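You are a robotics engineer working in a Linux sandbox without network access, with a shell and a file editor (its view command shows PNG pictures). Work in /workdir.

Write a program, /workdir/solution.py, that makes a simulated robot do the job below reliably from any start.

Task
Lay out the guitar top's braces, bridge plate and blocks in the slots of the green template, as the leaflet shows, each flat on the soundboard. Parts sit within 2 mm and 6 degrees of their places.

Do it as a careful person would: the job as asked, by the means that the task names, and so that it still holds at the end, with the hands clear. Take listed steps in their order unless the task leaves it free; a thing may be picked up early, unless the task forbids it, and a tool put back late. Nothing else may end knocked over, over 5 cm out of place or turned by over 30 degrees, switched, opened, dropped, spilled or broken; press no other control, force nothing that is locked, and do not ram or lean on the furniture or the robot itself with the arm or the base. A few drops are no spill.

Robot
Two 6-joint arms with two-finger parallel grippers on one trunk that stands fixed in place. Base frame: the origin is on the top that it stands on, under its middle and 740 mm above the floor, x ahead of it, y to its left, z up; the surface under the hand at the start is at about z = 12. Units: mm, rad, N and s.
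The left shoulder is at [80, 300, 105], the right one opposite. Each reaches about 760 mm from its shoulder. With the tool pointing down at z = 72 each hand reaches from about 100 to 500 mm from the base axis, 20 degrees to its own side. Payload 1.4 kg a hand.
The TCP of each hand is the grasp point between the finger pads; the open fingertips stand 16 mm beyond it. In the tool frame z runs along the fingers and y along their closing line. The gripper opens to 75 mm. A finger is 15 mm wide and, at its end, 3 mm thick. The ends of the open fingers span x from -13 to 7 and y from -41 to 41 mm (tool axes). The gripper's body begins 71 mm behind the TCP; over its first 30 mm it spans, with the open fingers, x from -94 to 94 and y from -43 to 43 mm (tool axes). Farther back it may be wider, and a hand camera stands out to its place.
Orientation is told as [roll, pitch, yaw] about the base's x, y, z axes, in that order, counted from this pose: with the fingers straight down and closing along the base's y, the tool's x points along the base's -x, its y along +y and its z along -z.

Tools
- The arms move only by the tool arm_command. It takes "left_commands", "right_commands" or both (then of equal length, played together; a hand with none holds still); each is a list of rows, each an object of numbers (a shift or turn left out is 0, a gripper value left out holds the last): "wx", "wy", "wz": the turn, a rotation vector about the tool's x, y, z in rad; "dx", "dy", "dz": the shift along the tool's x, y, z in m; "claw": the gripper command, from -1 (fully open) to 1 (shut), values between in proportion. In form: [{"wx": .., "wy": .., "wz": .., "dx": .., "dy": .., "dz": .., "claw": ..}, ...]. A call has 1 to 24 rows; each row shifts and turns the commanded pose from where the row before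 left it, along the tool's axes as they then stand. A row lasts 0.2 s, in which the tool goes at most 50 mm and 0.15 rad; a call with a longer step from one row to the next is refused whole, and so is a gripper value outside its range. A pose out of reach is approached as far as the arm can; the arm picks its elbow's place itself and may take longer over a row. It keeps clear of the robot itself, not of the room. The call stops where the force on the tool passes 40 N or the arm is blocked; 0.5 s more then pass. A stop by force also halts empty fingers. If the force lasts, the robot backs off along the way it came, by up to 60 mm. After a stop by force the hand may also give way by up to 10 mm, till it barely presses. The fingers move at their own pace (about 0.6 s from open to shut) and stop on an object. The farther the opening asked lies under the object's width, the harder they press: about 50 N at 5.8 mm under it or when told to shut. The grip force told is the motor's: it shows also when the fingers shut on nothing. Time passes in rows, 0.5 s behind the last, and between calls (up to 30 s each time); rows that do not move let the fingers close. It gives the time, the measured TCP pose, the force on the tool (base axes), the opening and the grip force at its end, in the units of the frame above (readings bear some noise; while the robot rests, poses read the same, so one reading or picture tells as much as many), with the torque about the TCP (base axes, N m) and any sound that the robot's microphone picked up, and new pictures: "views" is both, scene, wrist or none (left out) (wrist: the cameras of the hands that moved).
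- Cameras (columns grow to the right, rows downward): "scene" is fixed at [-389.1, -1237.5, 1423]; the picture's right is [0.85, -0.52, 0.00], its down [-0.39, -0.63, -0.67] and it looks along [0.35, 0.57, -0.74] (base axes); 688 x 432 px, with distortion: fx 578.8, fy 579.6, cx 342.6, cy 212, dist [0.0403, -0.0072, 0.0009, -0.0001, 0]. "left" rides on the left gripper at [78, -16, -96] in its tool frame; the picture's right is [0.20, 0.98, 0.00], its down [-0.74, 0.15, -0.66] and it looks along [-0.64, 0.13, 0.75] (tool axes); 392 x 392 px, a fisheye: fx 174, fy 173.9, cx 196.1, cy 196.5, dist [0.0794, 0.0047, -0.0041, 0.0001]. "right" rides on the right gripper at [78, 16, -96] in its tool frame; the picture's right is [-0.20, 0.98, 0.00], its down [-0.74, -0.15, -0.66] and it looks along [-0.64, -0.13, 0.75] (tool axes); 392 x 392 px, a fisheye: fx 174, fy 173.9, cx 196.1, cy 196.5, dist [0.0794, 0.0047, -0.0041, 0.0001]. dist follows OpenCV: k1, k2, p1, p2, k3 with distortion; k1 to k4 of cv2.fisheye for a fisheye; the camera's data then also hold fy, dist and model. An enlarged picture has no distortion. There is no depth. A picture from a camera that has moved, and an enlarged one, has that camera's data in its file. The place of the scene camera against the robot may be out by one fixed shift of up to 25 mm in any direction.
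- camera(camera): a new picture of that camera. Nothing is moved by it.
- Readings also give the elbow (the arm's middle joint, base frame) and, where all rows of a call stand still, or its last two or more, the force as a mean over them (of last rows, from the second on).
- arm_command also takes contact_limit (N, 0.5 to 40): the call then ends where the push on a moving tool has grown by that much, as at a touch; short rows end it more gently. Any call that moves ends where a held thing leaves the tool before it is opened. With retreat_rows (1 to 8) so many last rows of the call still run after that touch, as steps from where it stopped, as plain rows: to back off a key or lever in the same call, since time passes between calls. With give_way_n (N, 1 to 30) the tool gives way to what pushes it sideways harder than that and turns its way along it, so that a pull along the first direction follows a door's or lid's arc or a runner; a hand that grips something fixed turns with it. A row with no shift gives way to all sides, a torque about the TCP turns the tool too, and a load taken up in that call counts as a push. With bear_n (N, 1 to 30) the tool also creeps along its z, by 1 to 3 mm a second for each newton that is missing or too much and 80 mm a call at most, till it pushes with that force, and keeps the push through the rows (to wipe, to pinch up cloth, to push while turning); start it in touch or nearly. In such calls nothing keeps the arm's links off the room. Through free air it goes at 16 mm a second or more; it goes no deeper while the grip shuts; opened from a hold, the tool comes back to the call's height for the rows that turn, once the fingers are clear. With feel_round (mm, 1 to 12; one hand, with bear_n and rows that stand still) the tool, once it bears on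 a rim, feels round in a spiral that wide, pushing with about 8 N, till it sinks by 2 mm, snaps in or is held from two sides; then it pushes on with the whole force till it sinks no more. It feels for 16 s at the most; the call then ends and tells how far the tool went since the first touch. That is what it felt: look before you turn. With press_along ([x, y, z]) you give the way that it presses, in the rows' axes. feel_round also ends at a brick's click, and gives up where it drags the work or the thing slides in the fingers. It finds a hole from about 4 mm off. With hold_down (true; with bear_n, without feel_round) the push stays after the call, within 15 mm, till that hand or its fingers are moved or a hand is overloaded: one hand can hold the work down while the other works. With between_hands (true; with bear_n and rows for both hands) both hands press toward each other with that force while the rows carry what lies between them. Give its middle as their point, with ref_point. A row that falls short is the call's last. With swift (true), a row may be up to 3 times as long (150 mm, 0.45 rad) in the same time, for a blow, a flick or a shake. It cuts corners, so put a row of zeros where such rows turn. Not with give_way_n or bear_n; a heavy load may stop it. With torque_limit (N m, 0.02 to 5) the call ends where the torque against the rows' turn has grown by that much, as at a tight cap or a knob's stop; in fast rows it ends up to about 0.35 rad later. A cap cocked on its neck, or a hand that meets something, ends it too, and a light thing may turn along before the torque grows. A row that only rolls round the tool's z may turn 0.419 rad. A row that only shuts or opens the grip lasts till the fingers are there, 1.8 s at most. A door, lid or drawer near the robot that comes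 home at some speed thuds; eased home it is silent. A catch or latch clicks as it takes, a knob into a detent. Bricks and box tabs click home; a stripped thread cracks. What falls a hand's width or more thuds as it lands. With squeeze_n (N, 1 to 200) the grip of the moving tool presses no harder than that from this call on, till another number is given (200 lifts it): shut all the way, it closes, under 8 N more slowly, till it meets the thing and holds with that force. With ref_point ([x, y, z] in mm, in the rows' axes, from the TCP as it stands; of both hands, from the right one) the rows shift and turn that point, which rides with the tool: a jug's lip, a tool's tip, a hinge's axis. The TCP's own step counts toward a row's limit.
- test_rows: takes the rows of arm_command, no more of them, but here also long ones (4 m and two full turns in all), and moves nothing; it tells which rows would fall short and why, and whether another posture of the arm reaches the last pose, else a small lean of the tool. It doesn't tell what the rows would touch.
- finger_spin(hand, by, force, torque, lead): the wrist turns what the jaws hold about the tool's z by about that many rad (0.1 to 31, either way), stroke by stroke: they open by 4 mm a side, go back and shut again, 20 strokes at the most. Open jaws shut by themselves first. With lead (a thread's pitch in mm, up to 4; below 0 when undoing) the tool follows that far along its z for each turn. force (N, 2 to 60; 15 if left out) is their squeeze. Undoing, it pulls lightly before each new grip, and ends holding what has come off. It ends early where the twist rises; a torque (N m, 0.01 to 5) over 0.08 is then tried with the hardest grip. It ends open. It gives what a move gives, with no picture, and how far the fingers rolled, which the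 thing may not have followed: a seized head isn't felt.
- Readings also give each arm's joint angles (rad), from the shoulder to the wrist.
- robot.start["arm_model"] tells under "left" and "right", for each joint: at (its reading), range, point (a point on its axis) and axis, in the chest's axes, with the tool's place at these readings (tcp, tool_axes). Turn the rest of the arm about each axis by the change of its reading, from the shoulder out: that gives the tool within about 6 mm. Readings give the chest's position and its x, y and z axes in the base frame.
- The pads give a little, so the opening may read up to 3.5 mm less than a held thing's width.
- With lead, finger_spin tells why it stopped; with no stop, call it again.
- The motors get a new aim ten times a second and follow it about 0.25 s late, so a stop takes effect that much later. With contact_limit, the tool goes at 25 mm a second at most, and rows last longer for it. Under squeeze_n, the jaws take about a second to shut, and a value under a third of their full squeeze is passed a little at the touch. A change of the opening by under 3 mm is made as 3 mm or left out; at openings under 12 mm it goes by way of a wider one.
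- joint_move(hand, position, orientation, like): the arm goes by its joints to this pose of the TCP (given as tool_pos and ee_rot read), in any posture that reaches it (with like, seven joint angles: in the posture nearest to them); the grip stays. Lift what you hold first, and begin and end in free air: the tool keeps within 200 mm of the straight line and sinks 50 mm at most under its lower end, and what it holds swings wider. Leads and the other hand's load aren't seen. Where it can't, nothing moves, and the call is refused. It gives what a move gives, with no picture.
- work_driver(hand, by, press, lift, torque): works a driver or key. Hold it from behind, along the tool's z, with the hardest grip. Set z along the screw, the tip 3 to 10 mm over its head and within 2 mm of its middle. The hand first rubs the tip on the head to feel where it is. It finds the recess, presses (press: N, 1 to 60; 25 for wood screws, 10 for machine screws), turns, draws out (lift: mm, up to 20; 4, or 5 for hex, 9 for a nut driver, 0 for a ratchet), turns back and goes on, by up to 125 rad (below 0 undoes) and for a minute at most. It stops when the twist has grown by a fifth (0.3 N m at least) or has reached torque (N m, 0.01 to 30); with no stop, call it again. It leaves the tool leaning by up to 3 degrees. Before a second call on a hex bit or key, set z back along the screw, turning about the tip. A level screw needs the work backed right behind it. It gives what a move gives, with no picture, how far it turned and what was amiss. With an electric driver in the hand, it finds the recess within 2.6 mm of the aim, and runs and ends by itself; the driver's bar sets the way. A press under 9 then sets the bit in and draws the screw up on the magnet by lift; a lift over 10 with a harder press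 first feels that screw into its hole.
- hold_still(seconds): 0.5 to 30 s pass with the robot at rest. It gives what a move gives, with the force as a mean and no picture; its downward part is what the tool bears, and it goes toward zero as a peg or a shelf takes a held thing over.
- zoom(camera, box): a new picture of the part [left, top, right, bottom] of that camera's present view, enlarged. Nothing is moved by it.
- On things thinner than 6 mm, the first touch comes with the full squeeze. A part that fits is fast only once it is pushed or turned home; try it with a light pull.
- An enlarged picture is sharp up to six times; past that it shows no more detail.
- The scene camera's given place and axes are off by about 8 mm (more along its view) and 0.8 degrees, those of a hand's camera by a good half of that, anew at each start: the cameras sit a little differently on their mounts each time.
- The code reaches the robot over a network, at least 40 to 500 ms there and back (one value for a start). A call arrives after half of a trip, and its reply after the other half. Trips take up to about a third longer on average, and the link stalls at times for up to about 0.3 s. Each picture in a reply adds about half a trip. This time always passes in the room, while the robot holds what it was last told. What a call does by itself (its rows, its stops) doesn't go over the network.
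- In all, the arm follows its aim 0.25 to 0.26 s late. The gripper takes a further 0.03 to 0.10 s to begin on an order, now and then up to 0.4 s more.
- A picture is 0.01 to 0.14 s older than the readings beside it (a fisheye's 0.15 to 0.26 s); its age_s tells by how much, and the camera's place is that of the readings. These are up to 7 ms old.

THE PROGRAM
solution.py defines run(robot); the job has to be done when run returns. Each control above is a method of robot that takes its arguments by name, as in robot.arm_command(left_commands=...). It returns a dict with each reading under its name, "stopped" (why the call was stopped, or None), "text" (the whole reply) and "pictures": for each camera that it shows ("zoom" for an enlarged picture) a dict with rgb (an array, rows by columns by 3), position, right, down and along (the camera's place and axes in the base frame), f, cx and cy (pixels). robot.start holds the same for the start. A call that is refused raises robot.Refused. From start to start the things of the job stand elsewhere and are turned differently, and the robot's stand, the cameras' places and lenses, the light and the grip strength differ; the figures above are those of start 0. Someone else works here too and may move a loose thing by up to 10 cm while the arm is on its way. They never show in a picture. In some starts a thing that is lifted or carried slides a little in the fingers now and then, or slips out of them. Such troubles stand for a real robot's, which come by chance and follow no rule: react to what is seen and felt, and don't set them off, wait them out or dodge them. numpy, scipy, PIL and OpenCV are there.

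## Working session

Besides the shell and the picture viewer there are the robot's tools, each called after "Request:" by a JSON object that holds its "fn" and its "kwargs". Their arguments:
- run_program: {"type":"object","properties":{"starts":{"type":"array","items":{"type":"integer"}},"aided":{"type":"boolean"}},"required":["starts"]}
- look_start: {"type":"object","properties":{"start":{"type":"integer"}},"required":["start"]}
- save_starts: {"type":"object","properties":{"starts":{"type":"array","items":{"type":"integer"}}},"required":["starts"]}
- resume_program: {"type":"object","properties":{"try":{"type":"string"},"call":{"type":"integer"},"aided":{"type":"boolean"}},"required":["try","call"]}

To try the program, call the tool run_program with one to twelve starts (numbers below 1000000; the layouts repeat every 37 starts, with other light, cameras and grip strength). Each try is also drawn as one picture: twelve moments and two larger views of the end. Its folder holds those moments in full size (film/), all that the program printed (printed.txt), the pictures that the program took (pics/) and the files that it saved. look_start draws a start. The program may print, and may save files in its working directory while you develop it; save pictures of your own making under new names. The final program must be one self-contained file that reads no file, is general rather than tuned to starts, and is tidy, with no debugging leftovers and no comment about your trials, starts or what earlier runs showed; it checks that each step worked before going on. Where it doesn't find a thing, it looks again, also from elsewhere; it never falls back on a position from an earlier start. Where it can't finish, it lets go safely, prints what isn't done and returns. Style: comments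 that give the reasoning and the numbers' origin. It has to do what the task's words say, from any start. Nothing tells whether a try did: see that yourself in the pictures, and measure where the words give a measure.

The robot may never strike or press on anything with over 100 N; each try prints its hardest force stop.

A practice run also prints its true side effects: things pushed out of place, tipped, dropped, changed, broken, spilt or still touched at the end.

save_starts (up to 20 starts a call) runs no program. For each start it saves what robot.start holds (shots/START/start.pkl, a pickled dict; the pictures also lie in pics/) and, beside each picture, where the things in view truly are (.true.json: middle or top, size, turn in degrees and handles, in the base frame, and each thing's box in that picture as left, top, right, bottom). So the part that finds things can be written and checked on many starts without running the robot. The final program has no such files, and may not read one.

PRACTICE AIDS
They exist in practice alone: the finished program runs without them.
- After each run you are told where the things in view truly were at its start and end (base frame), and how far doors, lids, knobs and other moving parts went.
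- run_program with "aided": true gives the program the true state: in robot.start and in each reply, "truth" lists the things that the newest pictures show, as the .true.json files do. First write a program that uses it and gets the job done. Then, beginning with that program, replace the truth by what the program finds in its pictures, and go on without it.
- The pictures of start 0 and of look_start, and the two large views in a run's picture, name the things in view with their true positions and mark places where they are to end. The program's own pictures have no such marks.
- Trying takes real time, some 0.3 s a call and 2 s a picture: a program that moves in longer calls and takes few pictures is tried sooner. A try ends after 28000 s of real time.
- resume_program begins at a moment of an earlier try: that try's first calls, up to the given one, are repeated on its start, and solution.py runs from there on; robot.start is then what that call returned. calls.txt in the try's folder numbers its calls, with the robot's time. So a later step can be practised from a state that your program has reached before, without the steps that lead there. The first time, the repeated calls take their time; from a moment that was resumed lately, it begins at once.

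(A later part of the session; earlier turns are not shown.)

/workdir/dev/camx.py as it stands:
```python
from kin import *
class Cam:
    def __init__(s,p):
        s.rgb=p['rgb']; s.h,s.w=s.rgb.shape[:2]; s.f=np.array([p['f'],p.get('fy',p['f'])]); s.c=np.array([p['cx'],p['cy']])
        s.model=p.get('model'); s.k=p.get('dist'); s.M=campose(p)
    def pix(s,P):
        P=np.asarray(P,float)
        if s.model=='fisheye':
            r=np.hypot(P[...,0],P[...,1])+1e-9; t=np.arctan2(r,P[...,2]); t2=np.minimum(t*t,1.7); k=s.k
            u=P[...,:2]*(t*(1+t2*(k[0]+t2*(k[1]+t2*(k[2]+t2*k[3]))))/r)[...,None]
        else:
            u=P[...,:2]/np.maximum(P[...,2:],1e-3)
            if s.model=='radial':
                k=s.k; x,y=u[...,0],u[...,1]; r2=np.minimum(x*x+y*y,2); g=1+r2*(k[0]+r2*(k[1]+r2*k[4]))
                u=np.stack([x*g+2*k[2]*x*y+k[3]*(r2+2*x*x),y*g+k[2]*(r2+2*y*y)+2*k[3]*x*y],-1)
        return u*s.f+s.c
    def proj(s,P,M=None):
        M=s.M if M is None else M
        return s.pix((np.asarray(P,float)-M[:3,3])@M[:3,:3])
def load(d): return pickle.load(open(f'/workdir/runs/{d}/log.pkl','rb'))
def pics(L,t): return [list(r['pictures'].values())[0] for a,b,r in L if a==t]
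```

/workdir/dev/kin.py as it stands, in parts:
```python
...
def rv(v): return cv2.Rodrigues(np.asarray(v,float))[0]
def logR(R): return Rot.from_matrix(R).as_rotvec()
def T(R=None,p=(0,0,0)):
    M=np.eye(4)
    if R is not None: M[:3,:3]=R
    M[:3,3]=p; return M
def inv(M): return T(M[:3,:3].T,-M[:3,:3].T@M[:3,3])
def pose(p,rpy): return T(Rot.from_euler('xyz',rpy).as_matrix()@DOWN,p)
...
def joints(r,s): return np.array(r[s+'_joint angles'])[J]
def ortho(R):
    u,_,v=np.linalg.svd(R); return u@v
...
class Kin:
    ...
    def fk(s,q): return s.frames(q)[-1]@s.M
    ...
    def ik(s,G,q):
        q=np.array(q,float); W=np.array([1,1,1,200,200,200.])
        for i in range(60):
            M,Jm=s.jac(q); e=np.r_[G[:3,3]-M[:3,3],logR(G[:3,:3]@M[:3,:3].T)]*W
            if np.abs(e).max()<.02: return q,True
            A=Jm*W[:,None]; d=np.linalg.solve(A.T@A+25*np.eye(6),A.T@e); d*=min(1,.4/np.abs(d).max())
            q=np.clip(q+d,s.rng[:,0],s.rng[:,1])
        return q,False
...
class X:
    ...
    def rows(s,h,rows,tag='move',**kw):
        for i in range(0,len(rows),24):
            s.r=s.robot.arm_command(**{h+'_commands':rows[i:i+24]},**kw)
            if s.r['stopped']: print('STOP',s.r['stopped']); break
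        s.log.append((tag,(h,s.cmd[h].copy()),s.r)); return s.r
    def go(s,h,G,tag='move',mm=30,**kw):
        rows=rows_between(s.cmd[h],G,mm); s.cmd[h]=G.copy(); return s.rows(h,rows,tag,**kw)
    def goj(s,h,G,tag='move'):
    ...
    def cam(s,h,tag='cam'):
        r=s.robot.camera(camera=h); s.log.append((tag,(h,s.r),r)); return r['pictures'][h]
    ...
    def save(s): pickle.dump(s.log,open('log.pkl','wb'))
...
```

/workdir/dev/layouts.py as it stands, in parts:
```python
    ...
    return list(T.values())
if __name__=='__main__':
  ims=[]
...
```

View /workdir/view/a.png

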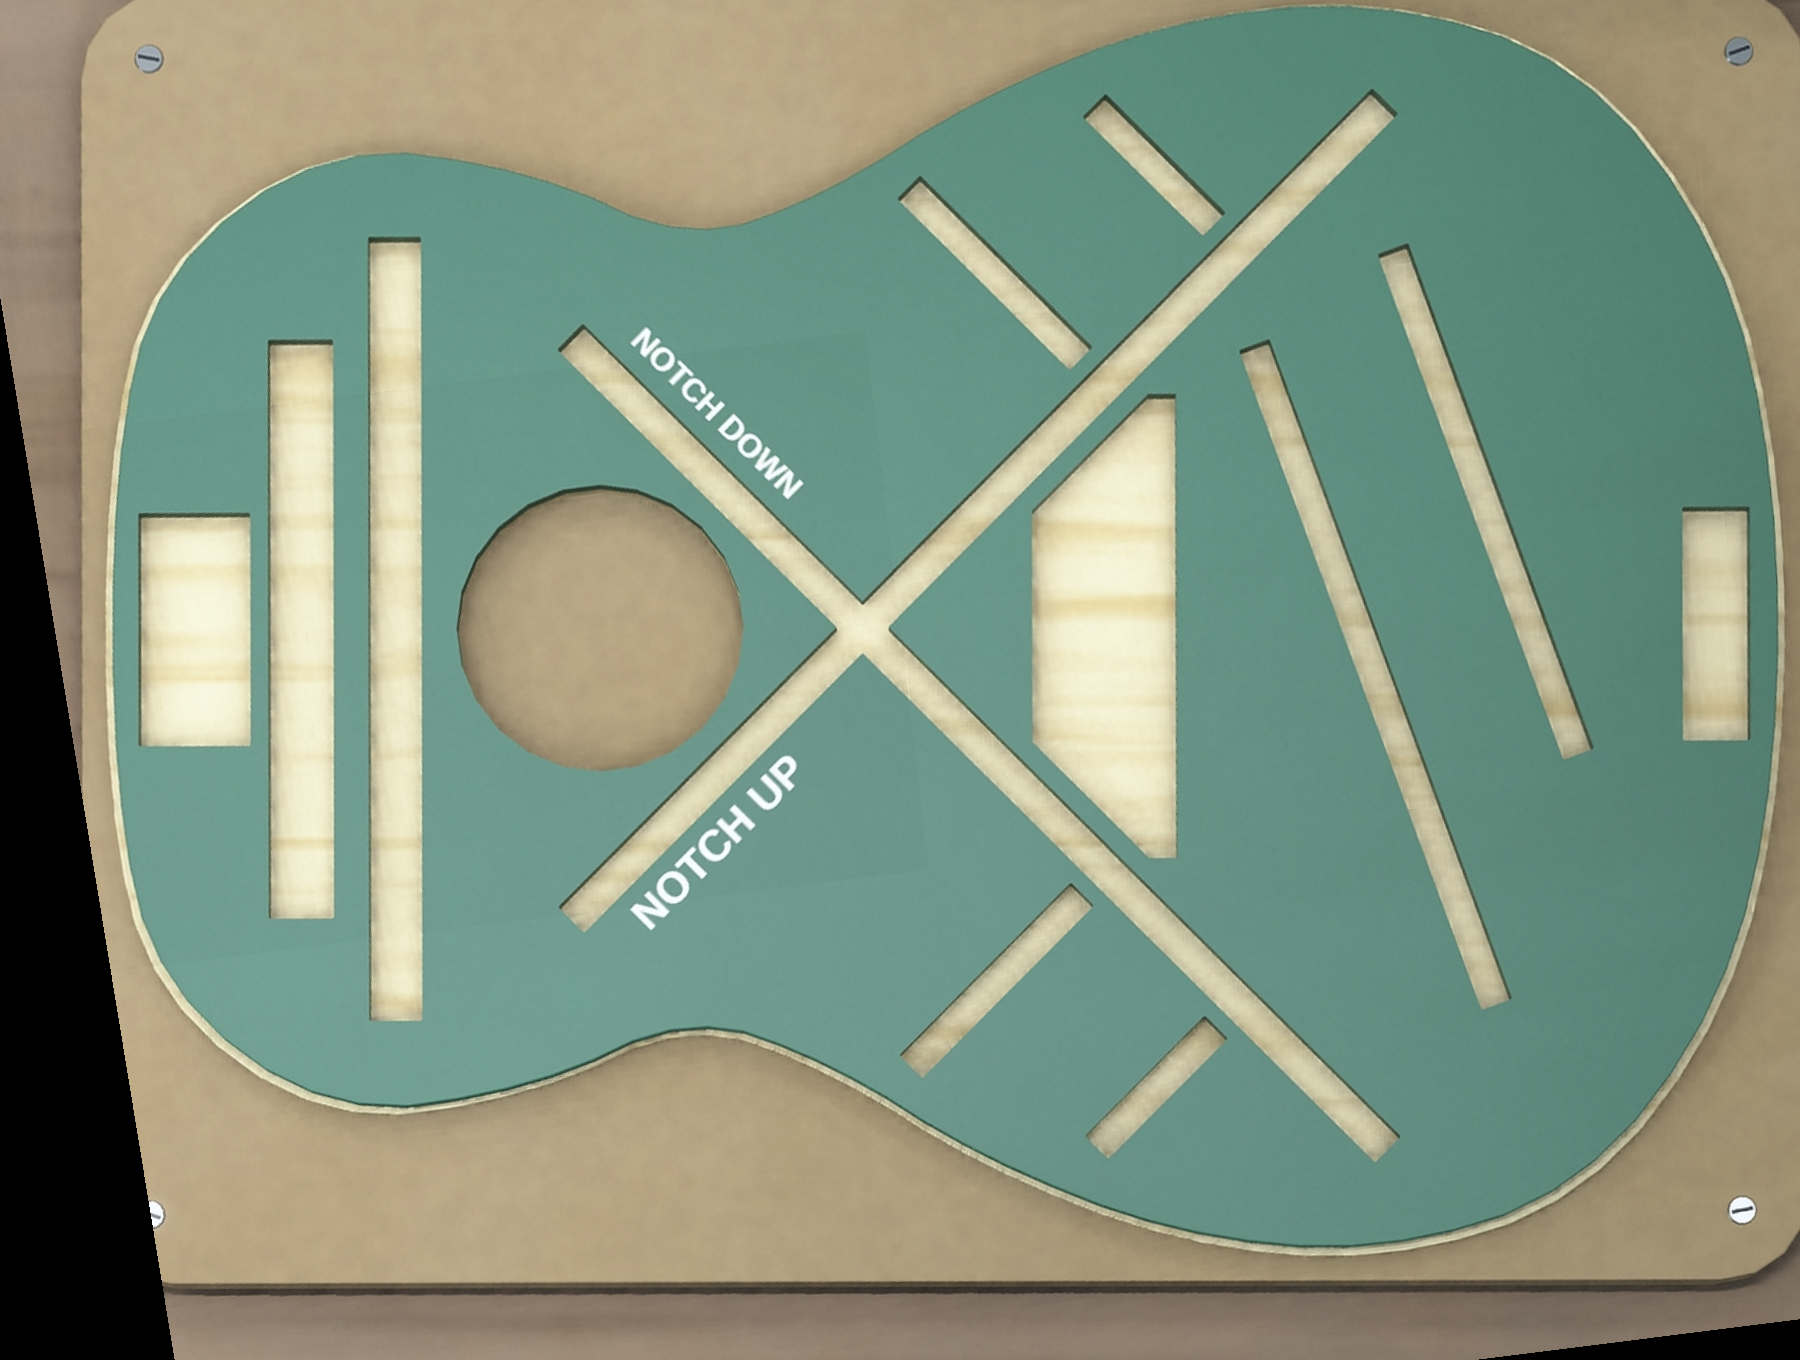

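```bash
cd /workdir/dev; cat > tfit0.py <<'E'
from camx import *
from scipy.optimize import least_squares
from scipy.ndimage import map_coordinates, gaussian_filter1d
L=load('005_start25')
cs=[Cam(p) for p in pics(L,'tile')]
s2=np.sqrt(.5)
S=dict(neck=(-163,0,90,56,26),flat=(-137,0,90,140,15),trans=(-114,0,90,190,12),end=(208,0,90,56,15),
 low=(40*s2,40*s2,45,280,8),up=(40*s2,-40*s2,-45,280,8),lf1=(32.2,86.7,-45,58,7),lf2=(32.2,-86.7,45,58,7),sf1=(71,113,-45,40,7),sf2=(71,-113,45,40,7),lt=(125,-12,-70,170,7),st=(152,30,-70,130,7))
def rect(u,v,a,l,w):
    a=np.radians(a); R=np.array([[np.cos(a),-np.sin(a)],[np.sin(a),np.cos(a)]])
    return np.array([[l,w],[-l,w],[-l,-w],[l,-w]])/2@R.T+[u,v]
polys={k:rect(u,v,a,l+.8,w+.8) for k,(u,v,a,l,w) in S.items()}
polys['bp']=np.array([[76.4,-56.4],[76.4,56.4],[69.8,56.4],[41.6,28.2],[41.6,-28.2],[69.8,-56.4]])
# pose of the template as the scene camera sees it
p0=np.array([510-628*.25,-30-863*.25,15]); C=cs[0].M[:3,3]; p0=C+(p0-C)/1.024
TM=T(rv([0,0,-np.pi/2+.003]),p0)
def samples():
    out=[]
    for k,P in polys.items():
        for i in range(len(P)):
            a,b=P[i],P[(i+1)%len(P)]; l=np.linalg.norm(b-a); d=(b-a)/l; n=np.array([-d[1],d[0]])
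            for t in np.linspace(1.5,l-1.5,max(4,int(l/2))):
                p=a+d*t
                if np.abs(p).sum()<9: continue
                out.append((k,i,p,n))
    return out
sm=samples(); P=np.array([np.r_[s[2],0] for s in sm]); N=np.array([np.r_[s[3],0] for s in sm])
def measure(c,TM,depth,rad):
    M=inv(TM)@c.M; vis=((M[:3,3]-P)*N).sum(1)>0
    Q=P.copy(); Q[vis,2]=-depth
    t=np.arange(-rad,rad,.05); u=c.proj(Q[:,None]+N[:,None]*t[None,:,None],M)
    ok=((u>2)&(u<[c.w-3,c.h-3])).all((1,2))
    v=map_coordinates(c.rgb[...,0].astype(float),[u[...,1],u[...,0]],order=1)
    g=gaussian_filter1d(v,5,axis=1,order=1,mode='nearest'); j=g.argmax(1)
    return np.where(ok)[0],u[np.arange(len(P)),j][ok],vis[ok]
depth=3.
for it,rad in enumerate((3,2,1.5,1.5)):
    ms=[measure(c,TM,depth,rad) for c in cs]
    def res(x):
        G=TM@T(rv(x[3:6]/100),x[:3]); o=[]
        for c,(i,u,vis) in zip(cs,ms):
            M=inv(G)@c.M; d=np.c_[(u-c.c)/c.f,np.ones(len(u))]@M[:3,:3].T
            z=np.where(vis,-x[6],0); Q=M[:3,3]+d*((z-M[2,3])/d[:,2])[:,None]
            o.append(((Q-P[i])*N[i]).sum(1)-x[7])
        return np.concatenate(o)
    r=least_squares(res,np.r_[np.zeros(6),depth,0],loss='soft_l1',f_scale=.2); x=r.x; TM=TM@T(rv(x[3:6]/100),x[:3]); depth=x[6]
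    print(x.round(2),np.median(np.abs(r.fun)))
print(TM.round(3))
I=np.concatenate([m[0] for m in ms]); 
for k,Pl in polys.items():
    print(k,[round(float(np.median([e for i,e in zip(I,r.fun) if sm[i][:2]==(k,j)])),2) for j in range(len(Pl))])
res_=.125
us=np.arange(-200,240,res_); vs=np.arange(170,-170,-res_)
U,V=np.meshgrid(us,vs); G=np.stack([U,V,0*U],-1).astype(np.float32)
out=np.zeros(G.shape,np.uint8)
for c in cs:
    M=inv(TM)@c.M; K=np.array([[c.f[0],0,c.c[0]],[0,c.f[1],c.c[1]],[0,0,1]]); E=inv(M)[:3][:,[0,1,3]]
    H=K@E@np.array([[res_,0,-200],[0,-res_,170],[0,0,1]])
    w=cv2.warpPerspective(c.rgb,H,(len(us),len(vs)),flags=cv2.INTER_LINEAR|cv2.WARP_INVERSE_MAP)
    m=cv2.warpPerspective(np.full((c.h,c.w),255,np.uint8),H,(len(us),len(vs)),flags=cv2.INTER_LINEAR|cv2.WARP_INVERSE_MAP)==255
    out[m]=w[m]
cv2.imwrite('../view/ortho.png',out[...,::-1]); print((inv(TM)@cs[0].M)[:3,3])
E
python3 tfit0.py
```

```text
[-0.26  0.01  1.28 -0.26 -0.59 -0.07  3.73 -0.09] 0.04069941310233764
[ 0.   -0.    0.04 -0.02 -0.01 -0.    3.76 -0.09] 0.038716311458479986
[-0.   -0.    0.01 -0.01 -0.01 -0.    3.75 -0.09] 0.04071219479997014
[ 0.    0.    0.    0.    0.01 -0.    3.76 -0.09] 0.04008244681823871
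[[ 2.00000e-03  1.00000e+00  3.00000e-03  3.46379e+02]
 [-1.00000e+00  2.00000e-03  6.00000e-03 -2.45710e+02]
 [ 6.00000e-03 -3.00000e-03  1.00000e+00  4.21340e+01]
 [ 0.00000e+00  0.00000e+00  0.00000e+00  1.00000e+00]]
neck [-0.21, 0.04, -0.16, -0.01]
flat [0.04, -0.16, 0.04, -0.16]
trans [0.04, -0.21, 0.04, -0.16]
end [-0.21, 0.04, -0.21, 0.04]
low [-0.01, -0.21, 0.04, -0.19]
up [-0.01, -0.16, 0.04, -0.26]
lf1 [0.04, 0.36, -0.01, -0.71]
lf2 [0.04, 0.31, 0.04, -0.71]
sf1 [0.09, 0.49, -0.04, -0.81]
sf2 [0.09, 0.41, 0.09, -0.81]
lt [0.04, -0.16, -0.01, -0.23]
st [0.04, -0.26, -0.01, -0.11]
bp [-0.06, -0.06, -0.06, -0.11, -0.01, -0.06]
[  15.21965905 -278.97206977 1072.99941866]
```

```bash
cd /workdir/dev; python3 - <<'E'
import cv2,numpy as np
im=cv2.imread('../view/ortho.png').astype(np.float32); im=cv2.GaussianBlur(im,(0,0),1.5)
g=(im[...,1]-im[...,2])
print(g[800,800],g[100,1200],g[1360,120])
m=(g>20).astype(np.uint8)
cs,_=cv2.findContours(m,cv2.RETR_CCOMP,cv2.CHAIN_APPROX_NONE)
cs=sorted(cs,key=cv2.contourArea)[::-1]
f=lambda c:np.c_[c[:,0,0]*.125-200,170-c[:,0,1]*.125]
a=f(cv2.approxPolyDP(cs[0],1.5,True))
up=a[a[:,1]>-1]; lo=a[a[:,1]<1]
print(up[np.argsort(-np.arctan2(up[:,1]+1,up[:,0]))].round(1).tolist()); print(lo[np.argsort(np.arctan2(lo[:,1]-1,lo[:,0]))].round(1).tolist())
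for c in cs[1:4]:
    p=f(c)
    if abs(p[:,0].mean()+64)<3:
        a=f(cv2.approxPolyDP(c,1.5,True))-[-64,0]; print(len(a),np.hypot(*a.T).round(1),np.degrees(np.arctan2(a[:,1],a[:,0])).round())
cv2.imwrite('../view/a.png',cv2.resize(im,None,fx=.25,fy=.25,interpolation=cv2.INTER_AREA))
E
```

```text
49.516853 -15.329491 -15.78862
[[-183.0, 8.9], [-182.5, 22.6], [-181.0, 42.9], [-178.6, 58.5], [-176.5, 68.1], [-175.4, 71.6], [-171.5, 80.6], [-165.0, 90.4], [-155.2, 100.2], [-145.6, 107.2], [-135.2, 112.4], [-123.2, 115.5], [-112.6, 116.1], [-109.6, 116.0], [-99.0, 114.5], [-86.6, 111.9], [-76.9, 109.1], [-65.9, 105.1], [-56.5, 100.6], [-47.0, 97.9], [-37.5, 97.1], [-29.8, 98.1], [-20.9, 101.1], [-12.4, 104.8], [-4.1, 108.9], [2.2, 112.5], [14.1, 120.0], [23.8, 125.5], [38.1, 132.6], [44.8, 135.6], [57.4, 140.8], [69.9, 144.8], [81.1, 147.5], [90.1, 149.1], [105.6, 150.9], [119.9, 150.9], [130.9, 149.8], [143.6, 147.2], [156.4, 143.4], [167.8, 137.8], [178.5, 130.0], [188.0, 120.6], [197.1, 108.6], [203.9, 97.4], [210.2, 83.9], [214.8, 70.6], [218.4, 54.4], [220.6, 40.0], [222.1, 25.6], [222.9, 10.1]]
[[-183.0, -6.1], [-182.4, -26.8], [-181.1, -42.6], [-178.9, -58.2], [-177.2, -64.4], [-176.2, -69.8], [-171.8, -80.4], [-164.5, -91.2], [-156.2, -99.8], [-145.2, -107.9], [-135.1, -112.9], [-123.0, -116.1], [-110.0, -116.6], [-97.6, -114.9], [-88.0, -112.9], [-73.8, -108.8], [-65.6, -105.6], [-55.8, -100.9], [-46.8, -98.4], [-37.4, -97.8], [-28.9, -98.9], [-19.9, -102.1], [-12.0, -105.5], [-2.6, -110.2], [5.5, -114.9], [13.9, -120.4], [23.4, -125.9], [35.4, -132.0], [37.2, -132.6], [46.0, -136.8], [57.2, -141.2], [67.1, -144.5], [81.2, -148.1], [94.5, -150.4], [105.8, -151.5], [119.0, -151.5], [132.0, -150.1], [142.5, -148.0], [154.5, -144.5], [157.9, -143.1], [167.8, -138.1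], [178.6, -130.2], [188.5, -120.4], [196.9, -109.2], [204.0, -97.5], [209.9, -85.0], [214.9, -70.4], [218.0, -56.9], [220.4, -42.2], [222.1, -24.9], [222.9, -9.4]]
31 [34.6 34.7 34.6 34.8 34.8 34.9 34.9 35.1 35.1 35.1 35.1 35.1 35.1 35.
 35.1 35.1 35.  35.  35.  35.  35.1 35.1 35.1 35.  34.9 34.9 34.9 34.8
 34.7 34.7 34.7] [  91.   76.   69.   60.   45.   30.   27.   13.    1.   -1.  -16.  -30.
  -44.  -57.  -61.  -75.  -88.  -92. -102. -107. -120. -135. -151. -164.
 -178.  178.  165.  150.  136.  120.  104.][ WARN:0@0.478] global loadsave.cpp:1063 imwrite_ Unsupported depth image for selected encoder is fallbacked to CV_8U.
```

View /workdir/view/a.png

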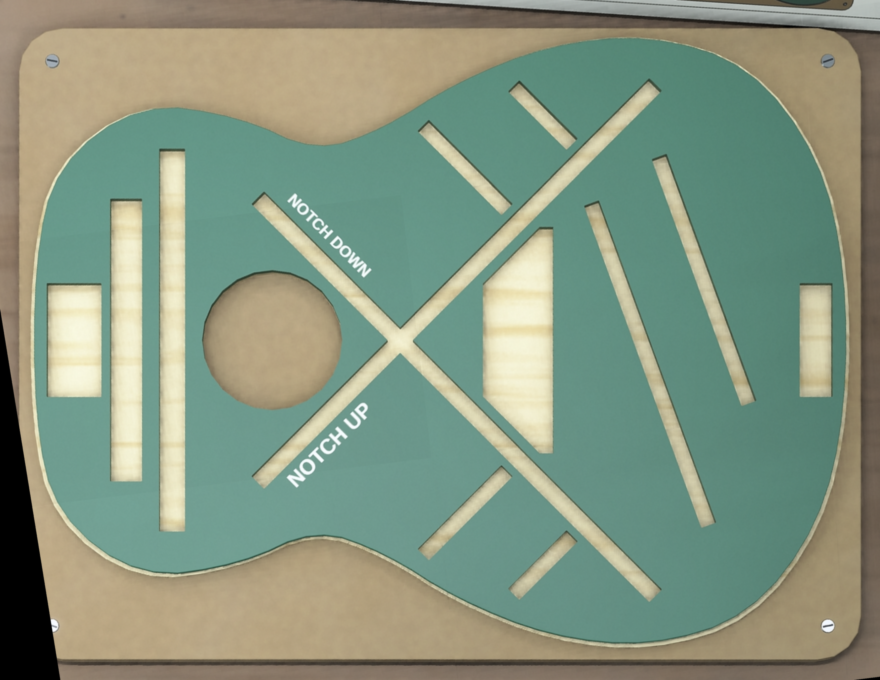

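```bash
cd /workdir/dev; cat > tm.py <<'E'
from camx import *
from scipy.ndimage import gaussian_filter1d
s2=np.sqrt(.5)
def diag(a,b,s): return ((a-b)*s2,s*(a+b)*s2)
S=dict(neck=(-163,0,90,56.8,27.2),flat=(-137,0,90,141.2,15.8),trans=(-114,0,90,191.2,12.8),end=(208,0,90,56.8,16.2),
 low=(*diag(40,0,1),45,281.2,8.8),up=(*diag(40,0,-1),-45,281.2,8.8),lf1=(*diag(84,38,1),-45,59.2,7.8),lf2=(*diag(84,38,-1),45,59.2,7.8),sf1=(*diag(130,29,1),-45,41.2,7.8),sf2=(*diag(130,29,-1),45,41.2,7.8),lt=(125,-12,-70,171.2,7.8),st=(152,30,-70,131.2,7.8))
def rect(u,v,a,l,w):
    a=np.radians(a); R=np.array([[np.cos(a),-np.sin(a)],[np.sin(a),np.cos(a)]])
    return np.array([[l,w],[-l,w],[-l,-w],[l,-w]])/2@R.T+[u,v]
polys={k:rect(*v) for k,v in S.items()}
polys['bp']=np.array([[76.5,-56.5],[76.5,56.5],[69.8,56.5],[41.5,28.2],[41.5,-28.2],[69.8,-56.5]])
a=np.radians(np.arange(0,360,15)); polys['hole']=np.c_[-64+35*np.cos(a),35*np.sin(a)]
H=np.array([[-183.1,0],[-182.5,24],[-181,43],[-178.7,58.5],[-176.1,69.8],[-171.6,80.4],[-164.6,90.8],[-155.6,99.9],[-145.4,107.4],[-135.2,112.4],[-123.1,115.6],[-110.5,116.1],[-98,114.4],[-86.6,112],[-75.5,108.8],[-65.8,105.1],[-56.2,100.5],[-47,97.9],[-37.5,97.1],[-29.5,98.2],[-20.5,101.3],[-12.2,104.9],[-3.4,109.3],[5.5,114.4],[14,119.9],[23.6,125.4],[35.4,131.4],[45.4,136],[57.3,140.8],[68.5,144.4],[81.1,147.5],[93,149.6],[105.7,150.9],[119.4,150.9],[131.4,149.7],[143.3,147.3],[156.3,143.4],[167.8,137.8],[178.5,130],[188.2,120.4],[197,108.8],[203.9,97.4],[210,84.4],[214.8,70.5],[218.2,55.6],[220.5,41],[222.1,25.2],[222.9,10],[223,0]])
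polys['out']=np.r_[H,H[-2:0:-1]*[1,-1]]
def mk():
    P=[];N=[];K=[]
    for k,Q in polys.items():
        for a,b in zip(Q,np.roll(Q,-1,0)):
            l=np.linalg.norm(b-a); d=(b-a)/l; n=max(2,int(l/4))
            for t in (np.arange(n)+.5)/n*l if k in('out','hole') else np.linspace(2.5,l-2.5,n):
                p=a+d*t
                if np.abs(p).sum()>9: P.append([*p,0]);N.append([-d[1],d[0],0]);K.append(k)
    return np.array(P),np.array(N),np.array(K)
EP,EN,EK=mk()
def samp(img,u):
    sh=u.shape[:-1]; o=cv2.remap(img,u.reshape(sh[0],-1,2).astype(np.float32),None,cv2.INTER_LINEAR,borderMode=cv2.BORDER_REPLICATE)
    return o.reshape(sh+img.shape[2:])
def prep(c):
    c.fl=c.rgb.astype(np.float32); b=cv2.GaussianBlur(c.fl,(0,0),.7)
    c.green=(b[...,1]-b[...,0])/(b[...,1]+b[...,0]+30)
def edges(c,M,rad,depth=4):
    vis=((M[:3,3]-EP)*EN).sum(1)>0; Q=EP.copy(); Q[vis,2]=-depth
    u=c.proj(Q,M); t=c.proj(Q+EN[:,[1,0,2]]*[.5,-.5,0],M)-u; n=t[:,::-1]*[1,-1]; n/=np.linalg.norm(n,axis=1)[:,None]+1e-9
    sc=((c.proj(Q+EN*.5,M)-u)*n).sum(1)*2; n*=np.sign(sc)[:,None]; sc=abs(sc)
    d=M[:3,3]-Q; openw=(7.8-depth*abs((d*EN).sum(1))/d[:,2])*sc
    ok=((u>3)&(u<[c.w-4,c.h-4])).all(1)&((openw>3)|((EK=='out')&(sc>.3)))&(-d@M[:3,2]>0)
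    if c.model=='fisheye': ok&=np.linalg.norm(u-c.c,axis=1)<205
    i=np.where(ok)[0]; s=np.arange(-rad-3,rad+3.01,.5); U=u[i,None]+n[i,None]*s[:,None]
    v=samp(c.fl,U); gr=samp(c.green,U)
    g=gaussian_filter1d(v[...,0],1.5,axis=1,order=1,mode='nearest')
    good=(gr[:,2:-10]>.06)&(gr[:,10:-2]<gr[:,2:-10]-.05)&(g[:,6:-6]>=g[:,5:-7])&(g[:,6:-6]>g[:,7:-5])&(g[:,6:-6]>2)
    sco=np.where(good,np.sqrt(abs(g[:,6:-6]))/(1+(s[6:-6]/rad)**2*2),0); j=sco.argmax(1)+6; f=sco.max(1)>0; r=np.arange(len(i))
    a,b,cc=g[r,j-1],g[r,j],g[r,j+1]; off=s[j]+.25*(a-cc)/(a-2*b+cc-1e-9)
    return Q[i][f],(u[i]+n[i]*off[:,None])[f],n[i][f],len(i)
def step(x): return T(rv(x[3:6]/100),x[:3])
def fit(cs,M,rads=(12,8,5,3,2,2)):
    bias=np.zeros(len(cs))
    for rad in rads:
        E=[edges(c,M,rad) for c in cs]
        for it in range(3):
            res=lambda G:np.concatenate([((c.proj(Q,G)-u)*n).sum(1) for c,(Q,u,n,_) in zip(cs,E)])
            r=res(M); B=np.concatenate([np.tile(np.eye(len(cs))[k],(len(e[0]),1)) for k,e in enumerate(E)])
            A=np.c_[np.array([(res(M@step(d*.01))-r)/.01 for d in np.eye(6)]).T,B]; r=r+B@bias
            w=1/(1+(r/(rad/5))**2)**2; x=-np.linalg.solve(A.T@(A*w[:,None])+np.eye(A.shape[1])*.01,A.T@(w*r)); M=M@step(x); bias+=x[6:]
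    return M,(abs(r)<.7).sum()/sum(e[3] for e in E),np.median(abs(r)),bias,E,r
def coarse(c,M):
    m=(c.green>.08).astype(np.float32); m=cv2.GaussianBlur(m,(0,0),1.5)
    A=EP[::3]-EN[::3]*5; B=EP[::3]+EN[::3]*4; out=[]
    for rz in np.radians([-4,0,4]):
      for rx in np.radians(np.arange(-8,8.1,1)):
        for ry in np.radians(np.arange(-8,8.1,1)):
            G=T(rv([rx,ry,rz])@M[:3,:3],M[:3,3]); u=c.proj(np.stack([A,B]),G); v=samp(m,u); out.append(((v[0]-v[1]).sum(),G))
    out.sort(key=lambda t:-t[0]); return [o[1] for o in out[:4]]
if __name__=='__main__':
    L=load('005_start25'); TM=T(rv([0,0,-np.pi/2]),[349,-252,15]); D=[]
    for k,(a,b,r) in enumerate(L):
        if a=='cal':
            c=Cam(r['pictures']['right']); prep(c); M0=inv(TM)@c.M
            f=max((fit([c],G) for G in coarse(c,M0)),key=lambda f:f[1]); M=f[0]
            print(round(f[1],2),round(f[2],2),f[3].round(2),len(f[5]),((TM@M)[:3,3]-c.M[:3,3]).round(1),np.degrees(logR((TM@M)[:3,:3]@c.M[:3,:3].T)).round(1))
            D.append((L[k-1][1][1],b[1],c.M,M,f[1],f[4][0],f[3]))
        if a=='calz':
            c=Cam(r['pictures']['zoom']); prep(c); f=fit([c],M); print('   zoom',round(f[1],2),round(f[2],2),f[3].round(2),(f[0][:3,3]-M[:3,3]).round(2),np.degrees(logR(M[:3,:3].T@f[0][:3,:3])).round(2),c.f,c.c)
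    pickle.dump(D,open('cal25.pkl','wb'))
E
time python3 tm.py
```

```text
0.74 0.12 [-0.08] 491 [ -0.4 -15.2 -10.2] [ 1.2  0.2 -1.3]
   zoom 0.82 0.1 [-0.13] [ 0.14  2.61 -0.29] [ 0.1   0.36 -0.95] [218.2 218.2] [196.1 352.8]
0.91 0.09 [-0.06] 556 [  2.9 -31.3 -11.4] [ 1.3 -1.1  1. ]
0.9 0.1 [-0.12] 537 [  3.6 -26.2  -7.2] [ 1.1  1.2 -0.5]
0.93 0.11 [-0.06] 722 [  7.3 -23.9 -15. ] [-0.  -2.1 -1. ]
0.38 0.18 [-0.26] 319 [  0.1 -27.7   3.6] [2.3 0.7 1.2]
   zoom 0.36 0.1 [-0.38] [-0.46 -0.87 -4.76] [-1.17 -0.22  1.06] [218.2 218.2] [196.1 352.8]
0.95 0.11 [-0.11] 627 [ -4.3 -35.6  -7.1] [ 2.3 -0.7  0.8]
0.85 0.1 [-0.08] 575 [  1.9 -20.1  -6.8] [ 1.   1.  -2.8]
0.93 0.11 [-0.07] 717 [-17.5 -29.2  -4.5] [ 1.7 -1.   1.3]
0.98 0.1 [-0.07] 489 [-14.4 -28.   -3.7] [ 1.8 -1.4 -1. ]
0.8 0.12 [-0.1] 460 [  2.6 -21.9  -8.7] [ 0.9  0.  -2. ]
   zoom 0.82 0.1 [-0.08] [ 2.02  1.91 -0.47] [-0.12  1.   -1.11] [218.2 218.2] [196.1 352.8]
0.94 0.09 [-0.09] 476 [  1.7 -13.8 -10.2] [ 1.   1.1 -0.3]
0.95 0.09 [-0.03] 520 [ -4.3 -11.7 -10.4] [ 0.6 -0.4 -2.1]
0.96 0.11 [-0.03] 777 [  5.6 -19.   -9.7] [ 0.7 -0.2  0.4]
0.93 0.09 [-0.08] 657 [  7.  -24.1  -6.9] [-0.2  0.4  1.4]
0.83 0.12 [-0.07] 476 [ -2.2 -15.  -14.7] [ 1.5  0.3 -1.6]
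   zoom 0.83 0.1 [-0.13] [-0.66  2.47  0.63] [ 0.78  0.39 -0.66] [218.2 218.2] [196.1 352.8]
0.9 0.09 [-0.11] 546 [-11.3 -32.2  -7.8] [1.2 0.2 0.9]
0.88 0.12 [-0.08] 451 [ -1.  -14.6  -9.6] [ 0.5  0.5 -1.1]
0.9 0.12 [-0.05] 619 [-18.4 -25.9  -3.7] [ 1.6 -1.1  1. ]
0.88 0.12 [-0.04] 790 [-12.2 -30.2  -5.5] [ 1.1 -1.8 -2.1]
0.93 0.1 [-0.07] 573 [ -6.8 -32.2  -2.9] [ 2.3 -0.2 -1.5]
   zoom 0.93 0.07 [-0.11] [ 1.87 -2.16 -2.67] [-0.59  1.05 -0.63] [218.2 218.2] [196.1 352.8]
0.87 0.08 [-0.08] 547 [  1.  -25.1  -8. ] [ 1.3 -0.1 -2. ]
0.88 0.1 [-0.09] 746 [  5.8 -26.8 -11.5] [ 1.4 -0.5 -0.2]
0.93 0.11 [-0.04] 730 [-15.  -31.6  -8.1] [ 1.1 -1.2  1.1]
0.89 0.09 [-0.11] 417 [  1.  -17.   -9.6] [ 0.4  0.9 -1.8]
0.89 0.1 [-0.13] 487 [  5.7 -21.1  -8.7] [ 0.8  0.1 -0.2]
   zoom 0.85 0.09 [-0.12] [ 0.72 -0.47 -0.82] [-0.2   0.02 -0.05] [218.2 218.2] [196.1 352.8]
0.96 0.1 [-0.07] 579 [ -1.1 -33.8  -7.2] [ 1.7 -0.7  1.6]
0.96 0.09 [-0.05] 537 [  1.9 -15.3  -7.6] [ 0.4  0.8 -0.6]
0.9 0.08 [-0.1] 571 [-14.2 -31.8  -7. ] [ 1.3 -0.4  1.9]
0.94 0.08 [-0.08] 605 [ -9.3 -31.8  -8.3] [ 0.4 -1.7 -1.1]
   zoom 0.94 0.08 [-0.19] [ 1.46 -2.37  0.65] [ 0.96 -0.01 -0.77] [218.2 218.2] [196.1 352.8]
0.91 0.1 [-0.06] 604 [  2.7 -27.7  -6.8] [ 1.5  0.7 -0.9]
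0.95 0.1 [-0.06] 495 [  2.3 -18.7  -7.5] [ 0.4 -0.2 -1.6]
0.85 0.09 [-0.08] 616 [-14.5 -35.3  -5. ] [ 1.9 -0.6  1.4]
0.94 0.08 [-0.07] 788 [  2.8 -19.1  -8.1] [ 1.3  0.6 -1.9]
0.89 0.1 [-0.17] 347 [ -3.4 -34.5  -6.3] [ 0.9 -0.1  1.7]
   zoom 0.89 0.07 [-0.17] [-1.81  1.65 -0.93] [-0.15 -0.8   1.26] [218.2 218.2] [196.1 352.8]
0.86 0.1 [-0.07] 727 [-16.4 -31.   -9. ] [ 0.7 -2.   1.8]
0.98 0.08 [-0.07] 556 [ -9.  -31.4  -4.8] [ 1.6 -1.4 -1.4]
0.91 0.12 [-0.04] 655 [  0.5 -17.2  -9.2] [ 0.7  0.1 -1.8]
0.94 0.12 [-0.07] 570 [ -2.2 -12.3 -10.5] [ 0.5  0.1 -1. ]
0.92 0.09 [-0.08] 706 [  5.6 -30.2 -10.8] [1.6 0.3 1.7]
   zoom 0.93 0.08 [-0.04] [-3.07 -1.26  0.44] [ 0.19 -1.34  1.59] [218.2 218.2] [196.1 352.8]
0.91 0.1 [-0.15] 585 [ -8.6 -35.2  -6.8] [1.2 0.8 1.5]
0.79 0.1 [-0.04] 644 [-16.7 -29.4  -7.1] [ 1.  -1.6  1.1]
0.89 0.12 [-0.05] 749 [ -5.4 -32.5  -6.6] [ 1.9 -1.  -1.9]
0.95 0.11 [-0.07] 615 [-16.6 -25.   -3.2] [ 1.5 -1.2  0.7]
real	0m7.497s
user	0m7.372s
sys	0m0.121s
```

```bash
cd /workdir; cat > dev/exp2.py <<'E'
def run(robot):
    x=X(robot); h='right'; k=x.kin[h]
    try:
        rng=np.random.default_rng(1)
        for i in range(30):
            p=[rng.uniform(260,380),rng.uniform(-430,-100),rng.uniform(70,150)]
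            G=pose(p,[rng.uniform(-.15,.15),rng.uniform(-.3,.15),rng.uniform(-1.9,1.9)])
            if x.goj(h,G):
                if i<5:
                    for j in range(5):
                        x.cam(h,'set'); x.rows(h,[{}],'wait')
                else: x.rows(h,[{}]*5,'wait')
                x.cam(h,'cal')
        G=pose([360,-250,70],[0,0,.7]); x.goj(h,G); x.rows(h,[{}]*5,'wait')
        q0,_=k.ik(G,joints(x.r,h))
        tri=lambda t:2/np.pi*np.arcsin(np.sin(t*2*np.pi))
        for i in range(100):
            q=q0+np.array([.012,.012,.015,.05,.05,.05])*tri(i/64)
            x.go(h,k.fk(q),'step'); x.cam(h,'hys')
    finally: x.save()
E
cat dev/kin.py dev/exp2.py > solution.py
```

```text
(no output)
```

Request:
{"fn": "run_program", "kwargs": {"starts": [25,3]}}

```text
start 25: the program ran to its end; ended at 246 s after 337 calls; force stops 0; side effects: none; picture: runs/006_start25/film.png
truly, at the start (base frame, mm): lower cross brace middle [363.0, 4.0, 8.0], turned 179.0 degrees; upper cross brace middle [349.0, -488.0, 8.0], turned 1.0 degrees; transverse bar middle [326.0, 54.0, 8.0], turned 3.0 degrees; flat brace middle [327.0, 146.0, 3.0], turned 25.0 degrees; long tone bar middle [287.0, -587.0, 7.0], turned 43.0 degrees; short tone bar middle [133.0, -488.0, 7.0], turned -53.0 degrees; long finger brace middle [471.0, 114.0, 6.0], turned 108.0 degrees; short finger brace middle [455.0, 199.0, 6.0], turned -136.0 degrees; long finger brace middle [276.0, -739.0, 6.0], turned -101.0 degrees; short finger brace middle [570.0, -572.0, 6.0], turned -29.0 degrees; bridge plate middle [419.0, -597.0, 10.0], turned 0.0 degrees; neck block middle [597.0, -23.0, 29.0], turned -125.0 degrees; end block middle [558.0, 125.0, 33.0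], turned -30.0 degrees; pickup cover middle [429.0, 340.0, 12.0], turned -95.0 degrees; maple spacer middle [359.0, 285.0, 5.0], turned -87.0 degrees; pole piece middle [299.0, 315.0, 19.0], turned -90.0 degrees
truly, at the end (base frame, mm): lower cross brace middle [363.0, 4.0, 8.0], turned 179.0 degrees; upper cross brace middle [349.0, -488.0, 8.0], turned 1.0 degrees; transverse bar middle [326.0, 54.0, 8.0], turned 3.0 degrees; flat brace middle [327.0, 146.0, 3.0], turned 25.0 degrees; long tone bar middle [287.0, -587.0, 7.0], turned 43.0 degrees; short tone bar middle [133.0, -488.0, 7.0], turned -53.0 degrees; long finger brace middle [471.0, 114.0, 6.0], turned 108.0 degrees; short finger brace middle [455.0, 199.0, 6.0], turned -136.0 degrees; long finger brace middle [276.0, -739.0, 6.0], turned -101.0 degrees; short finger brace middle [570.0, -572.0, 6.0], turned -29.0 degrees; bridge plate middle [419.0, -597.0, 10.0], turned 0.0 degrees; neck block middle [597.0, -23.0, 29.0], turned -125.0 degrees; end block middle [558.0, 125.0, 33.0], turned -30.0 degrees; pickup cover middle [429.0, 340.0, 12.0], turned -95.0 degrees; maple spacer middle [359.0, 285.0, 5.0], turned -87.0 degrees; pole piece middle [299.0, 315.0, 19.0], turned -90.0 degrees

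start 3: the program ran to its end; ended at 278 s after 337 calls; force stops 0; side effects: none; picture: runs/006_start3/film.png
truly, at the start (base frame, mm): lower cross brace middle [376.0, -2.0, 8.0], turned -1.0 degrees; upper cross brace middle [567.0, -654.0, 8.0], turned 71.0 degrees; transverse bar middle [428.0, 38.0, 8.0], turned -1.0 degrees; flat brace middle [196.0, 43.0, 3.0], turned -13.0 degrees; long tone bar middle [242.0, -703.0, 7.0], turned 92.0 degrees; short tone bar middle [321.0, -512.0, 7.0], turned 169.0 degrees; long finger brace middle [115.0, -159.0, 6.0], turned -91.0 degrees; short finger brace middle [195.0, 165.0, 6.0], turned 172.0 degrees; long finger brace middle [173.0, -311.0, 6.0], turned 58.0 degrees; short finger brace middle [288.0, -743.0, 6.0], turned 173.0 degrees; bridge plate middle [419.0, -597.0, 10.0], turned 0.0 degrees; neck block middle [281.0, 192.0, 29.0], turned 26.0 degrees; end block middle [416.0, 128.0, 33.0], turned -41.0 degrees; pickup cover middle [429.0, 340.0, 12.0], turned -95.0 degrees; maple spacer middle [359.0, 285.0, 5.0], turned -87.0 degrees; pole piece middle [299.0, 315.0, 19.0], turned -90.0 degrees
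truly, at the end (base frame, mm): lower cross brace middle [376.0, -2.0, 8.0], turned -1.0 degrees; upper cross brace middle [567.0, -654.0, 8.0], turned 71.0 degrees; transverse bar middle [428.0, 38.0, 8.0], turned -1.0 degrees; flat brace middle [196.0, 43.0, 3.0], turned -13.0 degrees; long tone bar middle [242.0, -703.0, 7.0], turned 92.0 degrees; short tone bar middle [321.0, -512.0, 7.0], turned 169.0 degrees; long finger brace middle [115.0, -159.0, 6.0], turned -91.0 degrees; short finger brace middle [195.0, 165.0, 6.0], turned 172.0 degrees; long finger brace middle [173.0, -311.0, 6.0], turned 58.0 degrees; short finger brace middle [288.0, -743.0, 6.0], turned 173.0 degrees; bridge plate middle [419.0, -597.0, 10.0], turned 0.0 degrees; neck block middle [281.0, 192.0, 29.0], turned 26.0 degrees; end block middle [416.0, 128.0, 33.0], turned -41.0 degrees; pickup cover middle [429.0, 340.0, 12.0], turned -95.0 degrees; maple spacer middle [359.0, 285.0, 5.0], turned -87.0 degrees; pole piece middle [299.0, 315.0, 19.0], turned -90.0 degrees
```

```bash
ls /workdir/runs; python3 -c "import matplotlib; print(matplotlib.__version__)"
```

```text
002_start1
004_start5
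005_start25
006_start25
006_start3Traceback (most recent call last):
  File "<string>", line 1, in <module>
    import matplotlib; print(matplotlib.__version__)
    ^^^^^^^^^^^^^^^^^
ModuleNotFoundError: No module named 'matplotlib'
```

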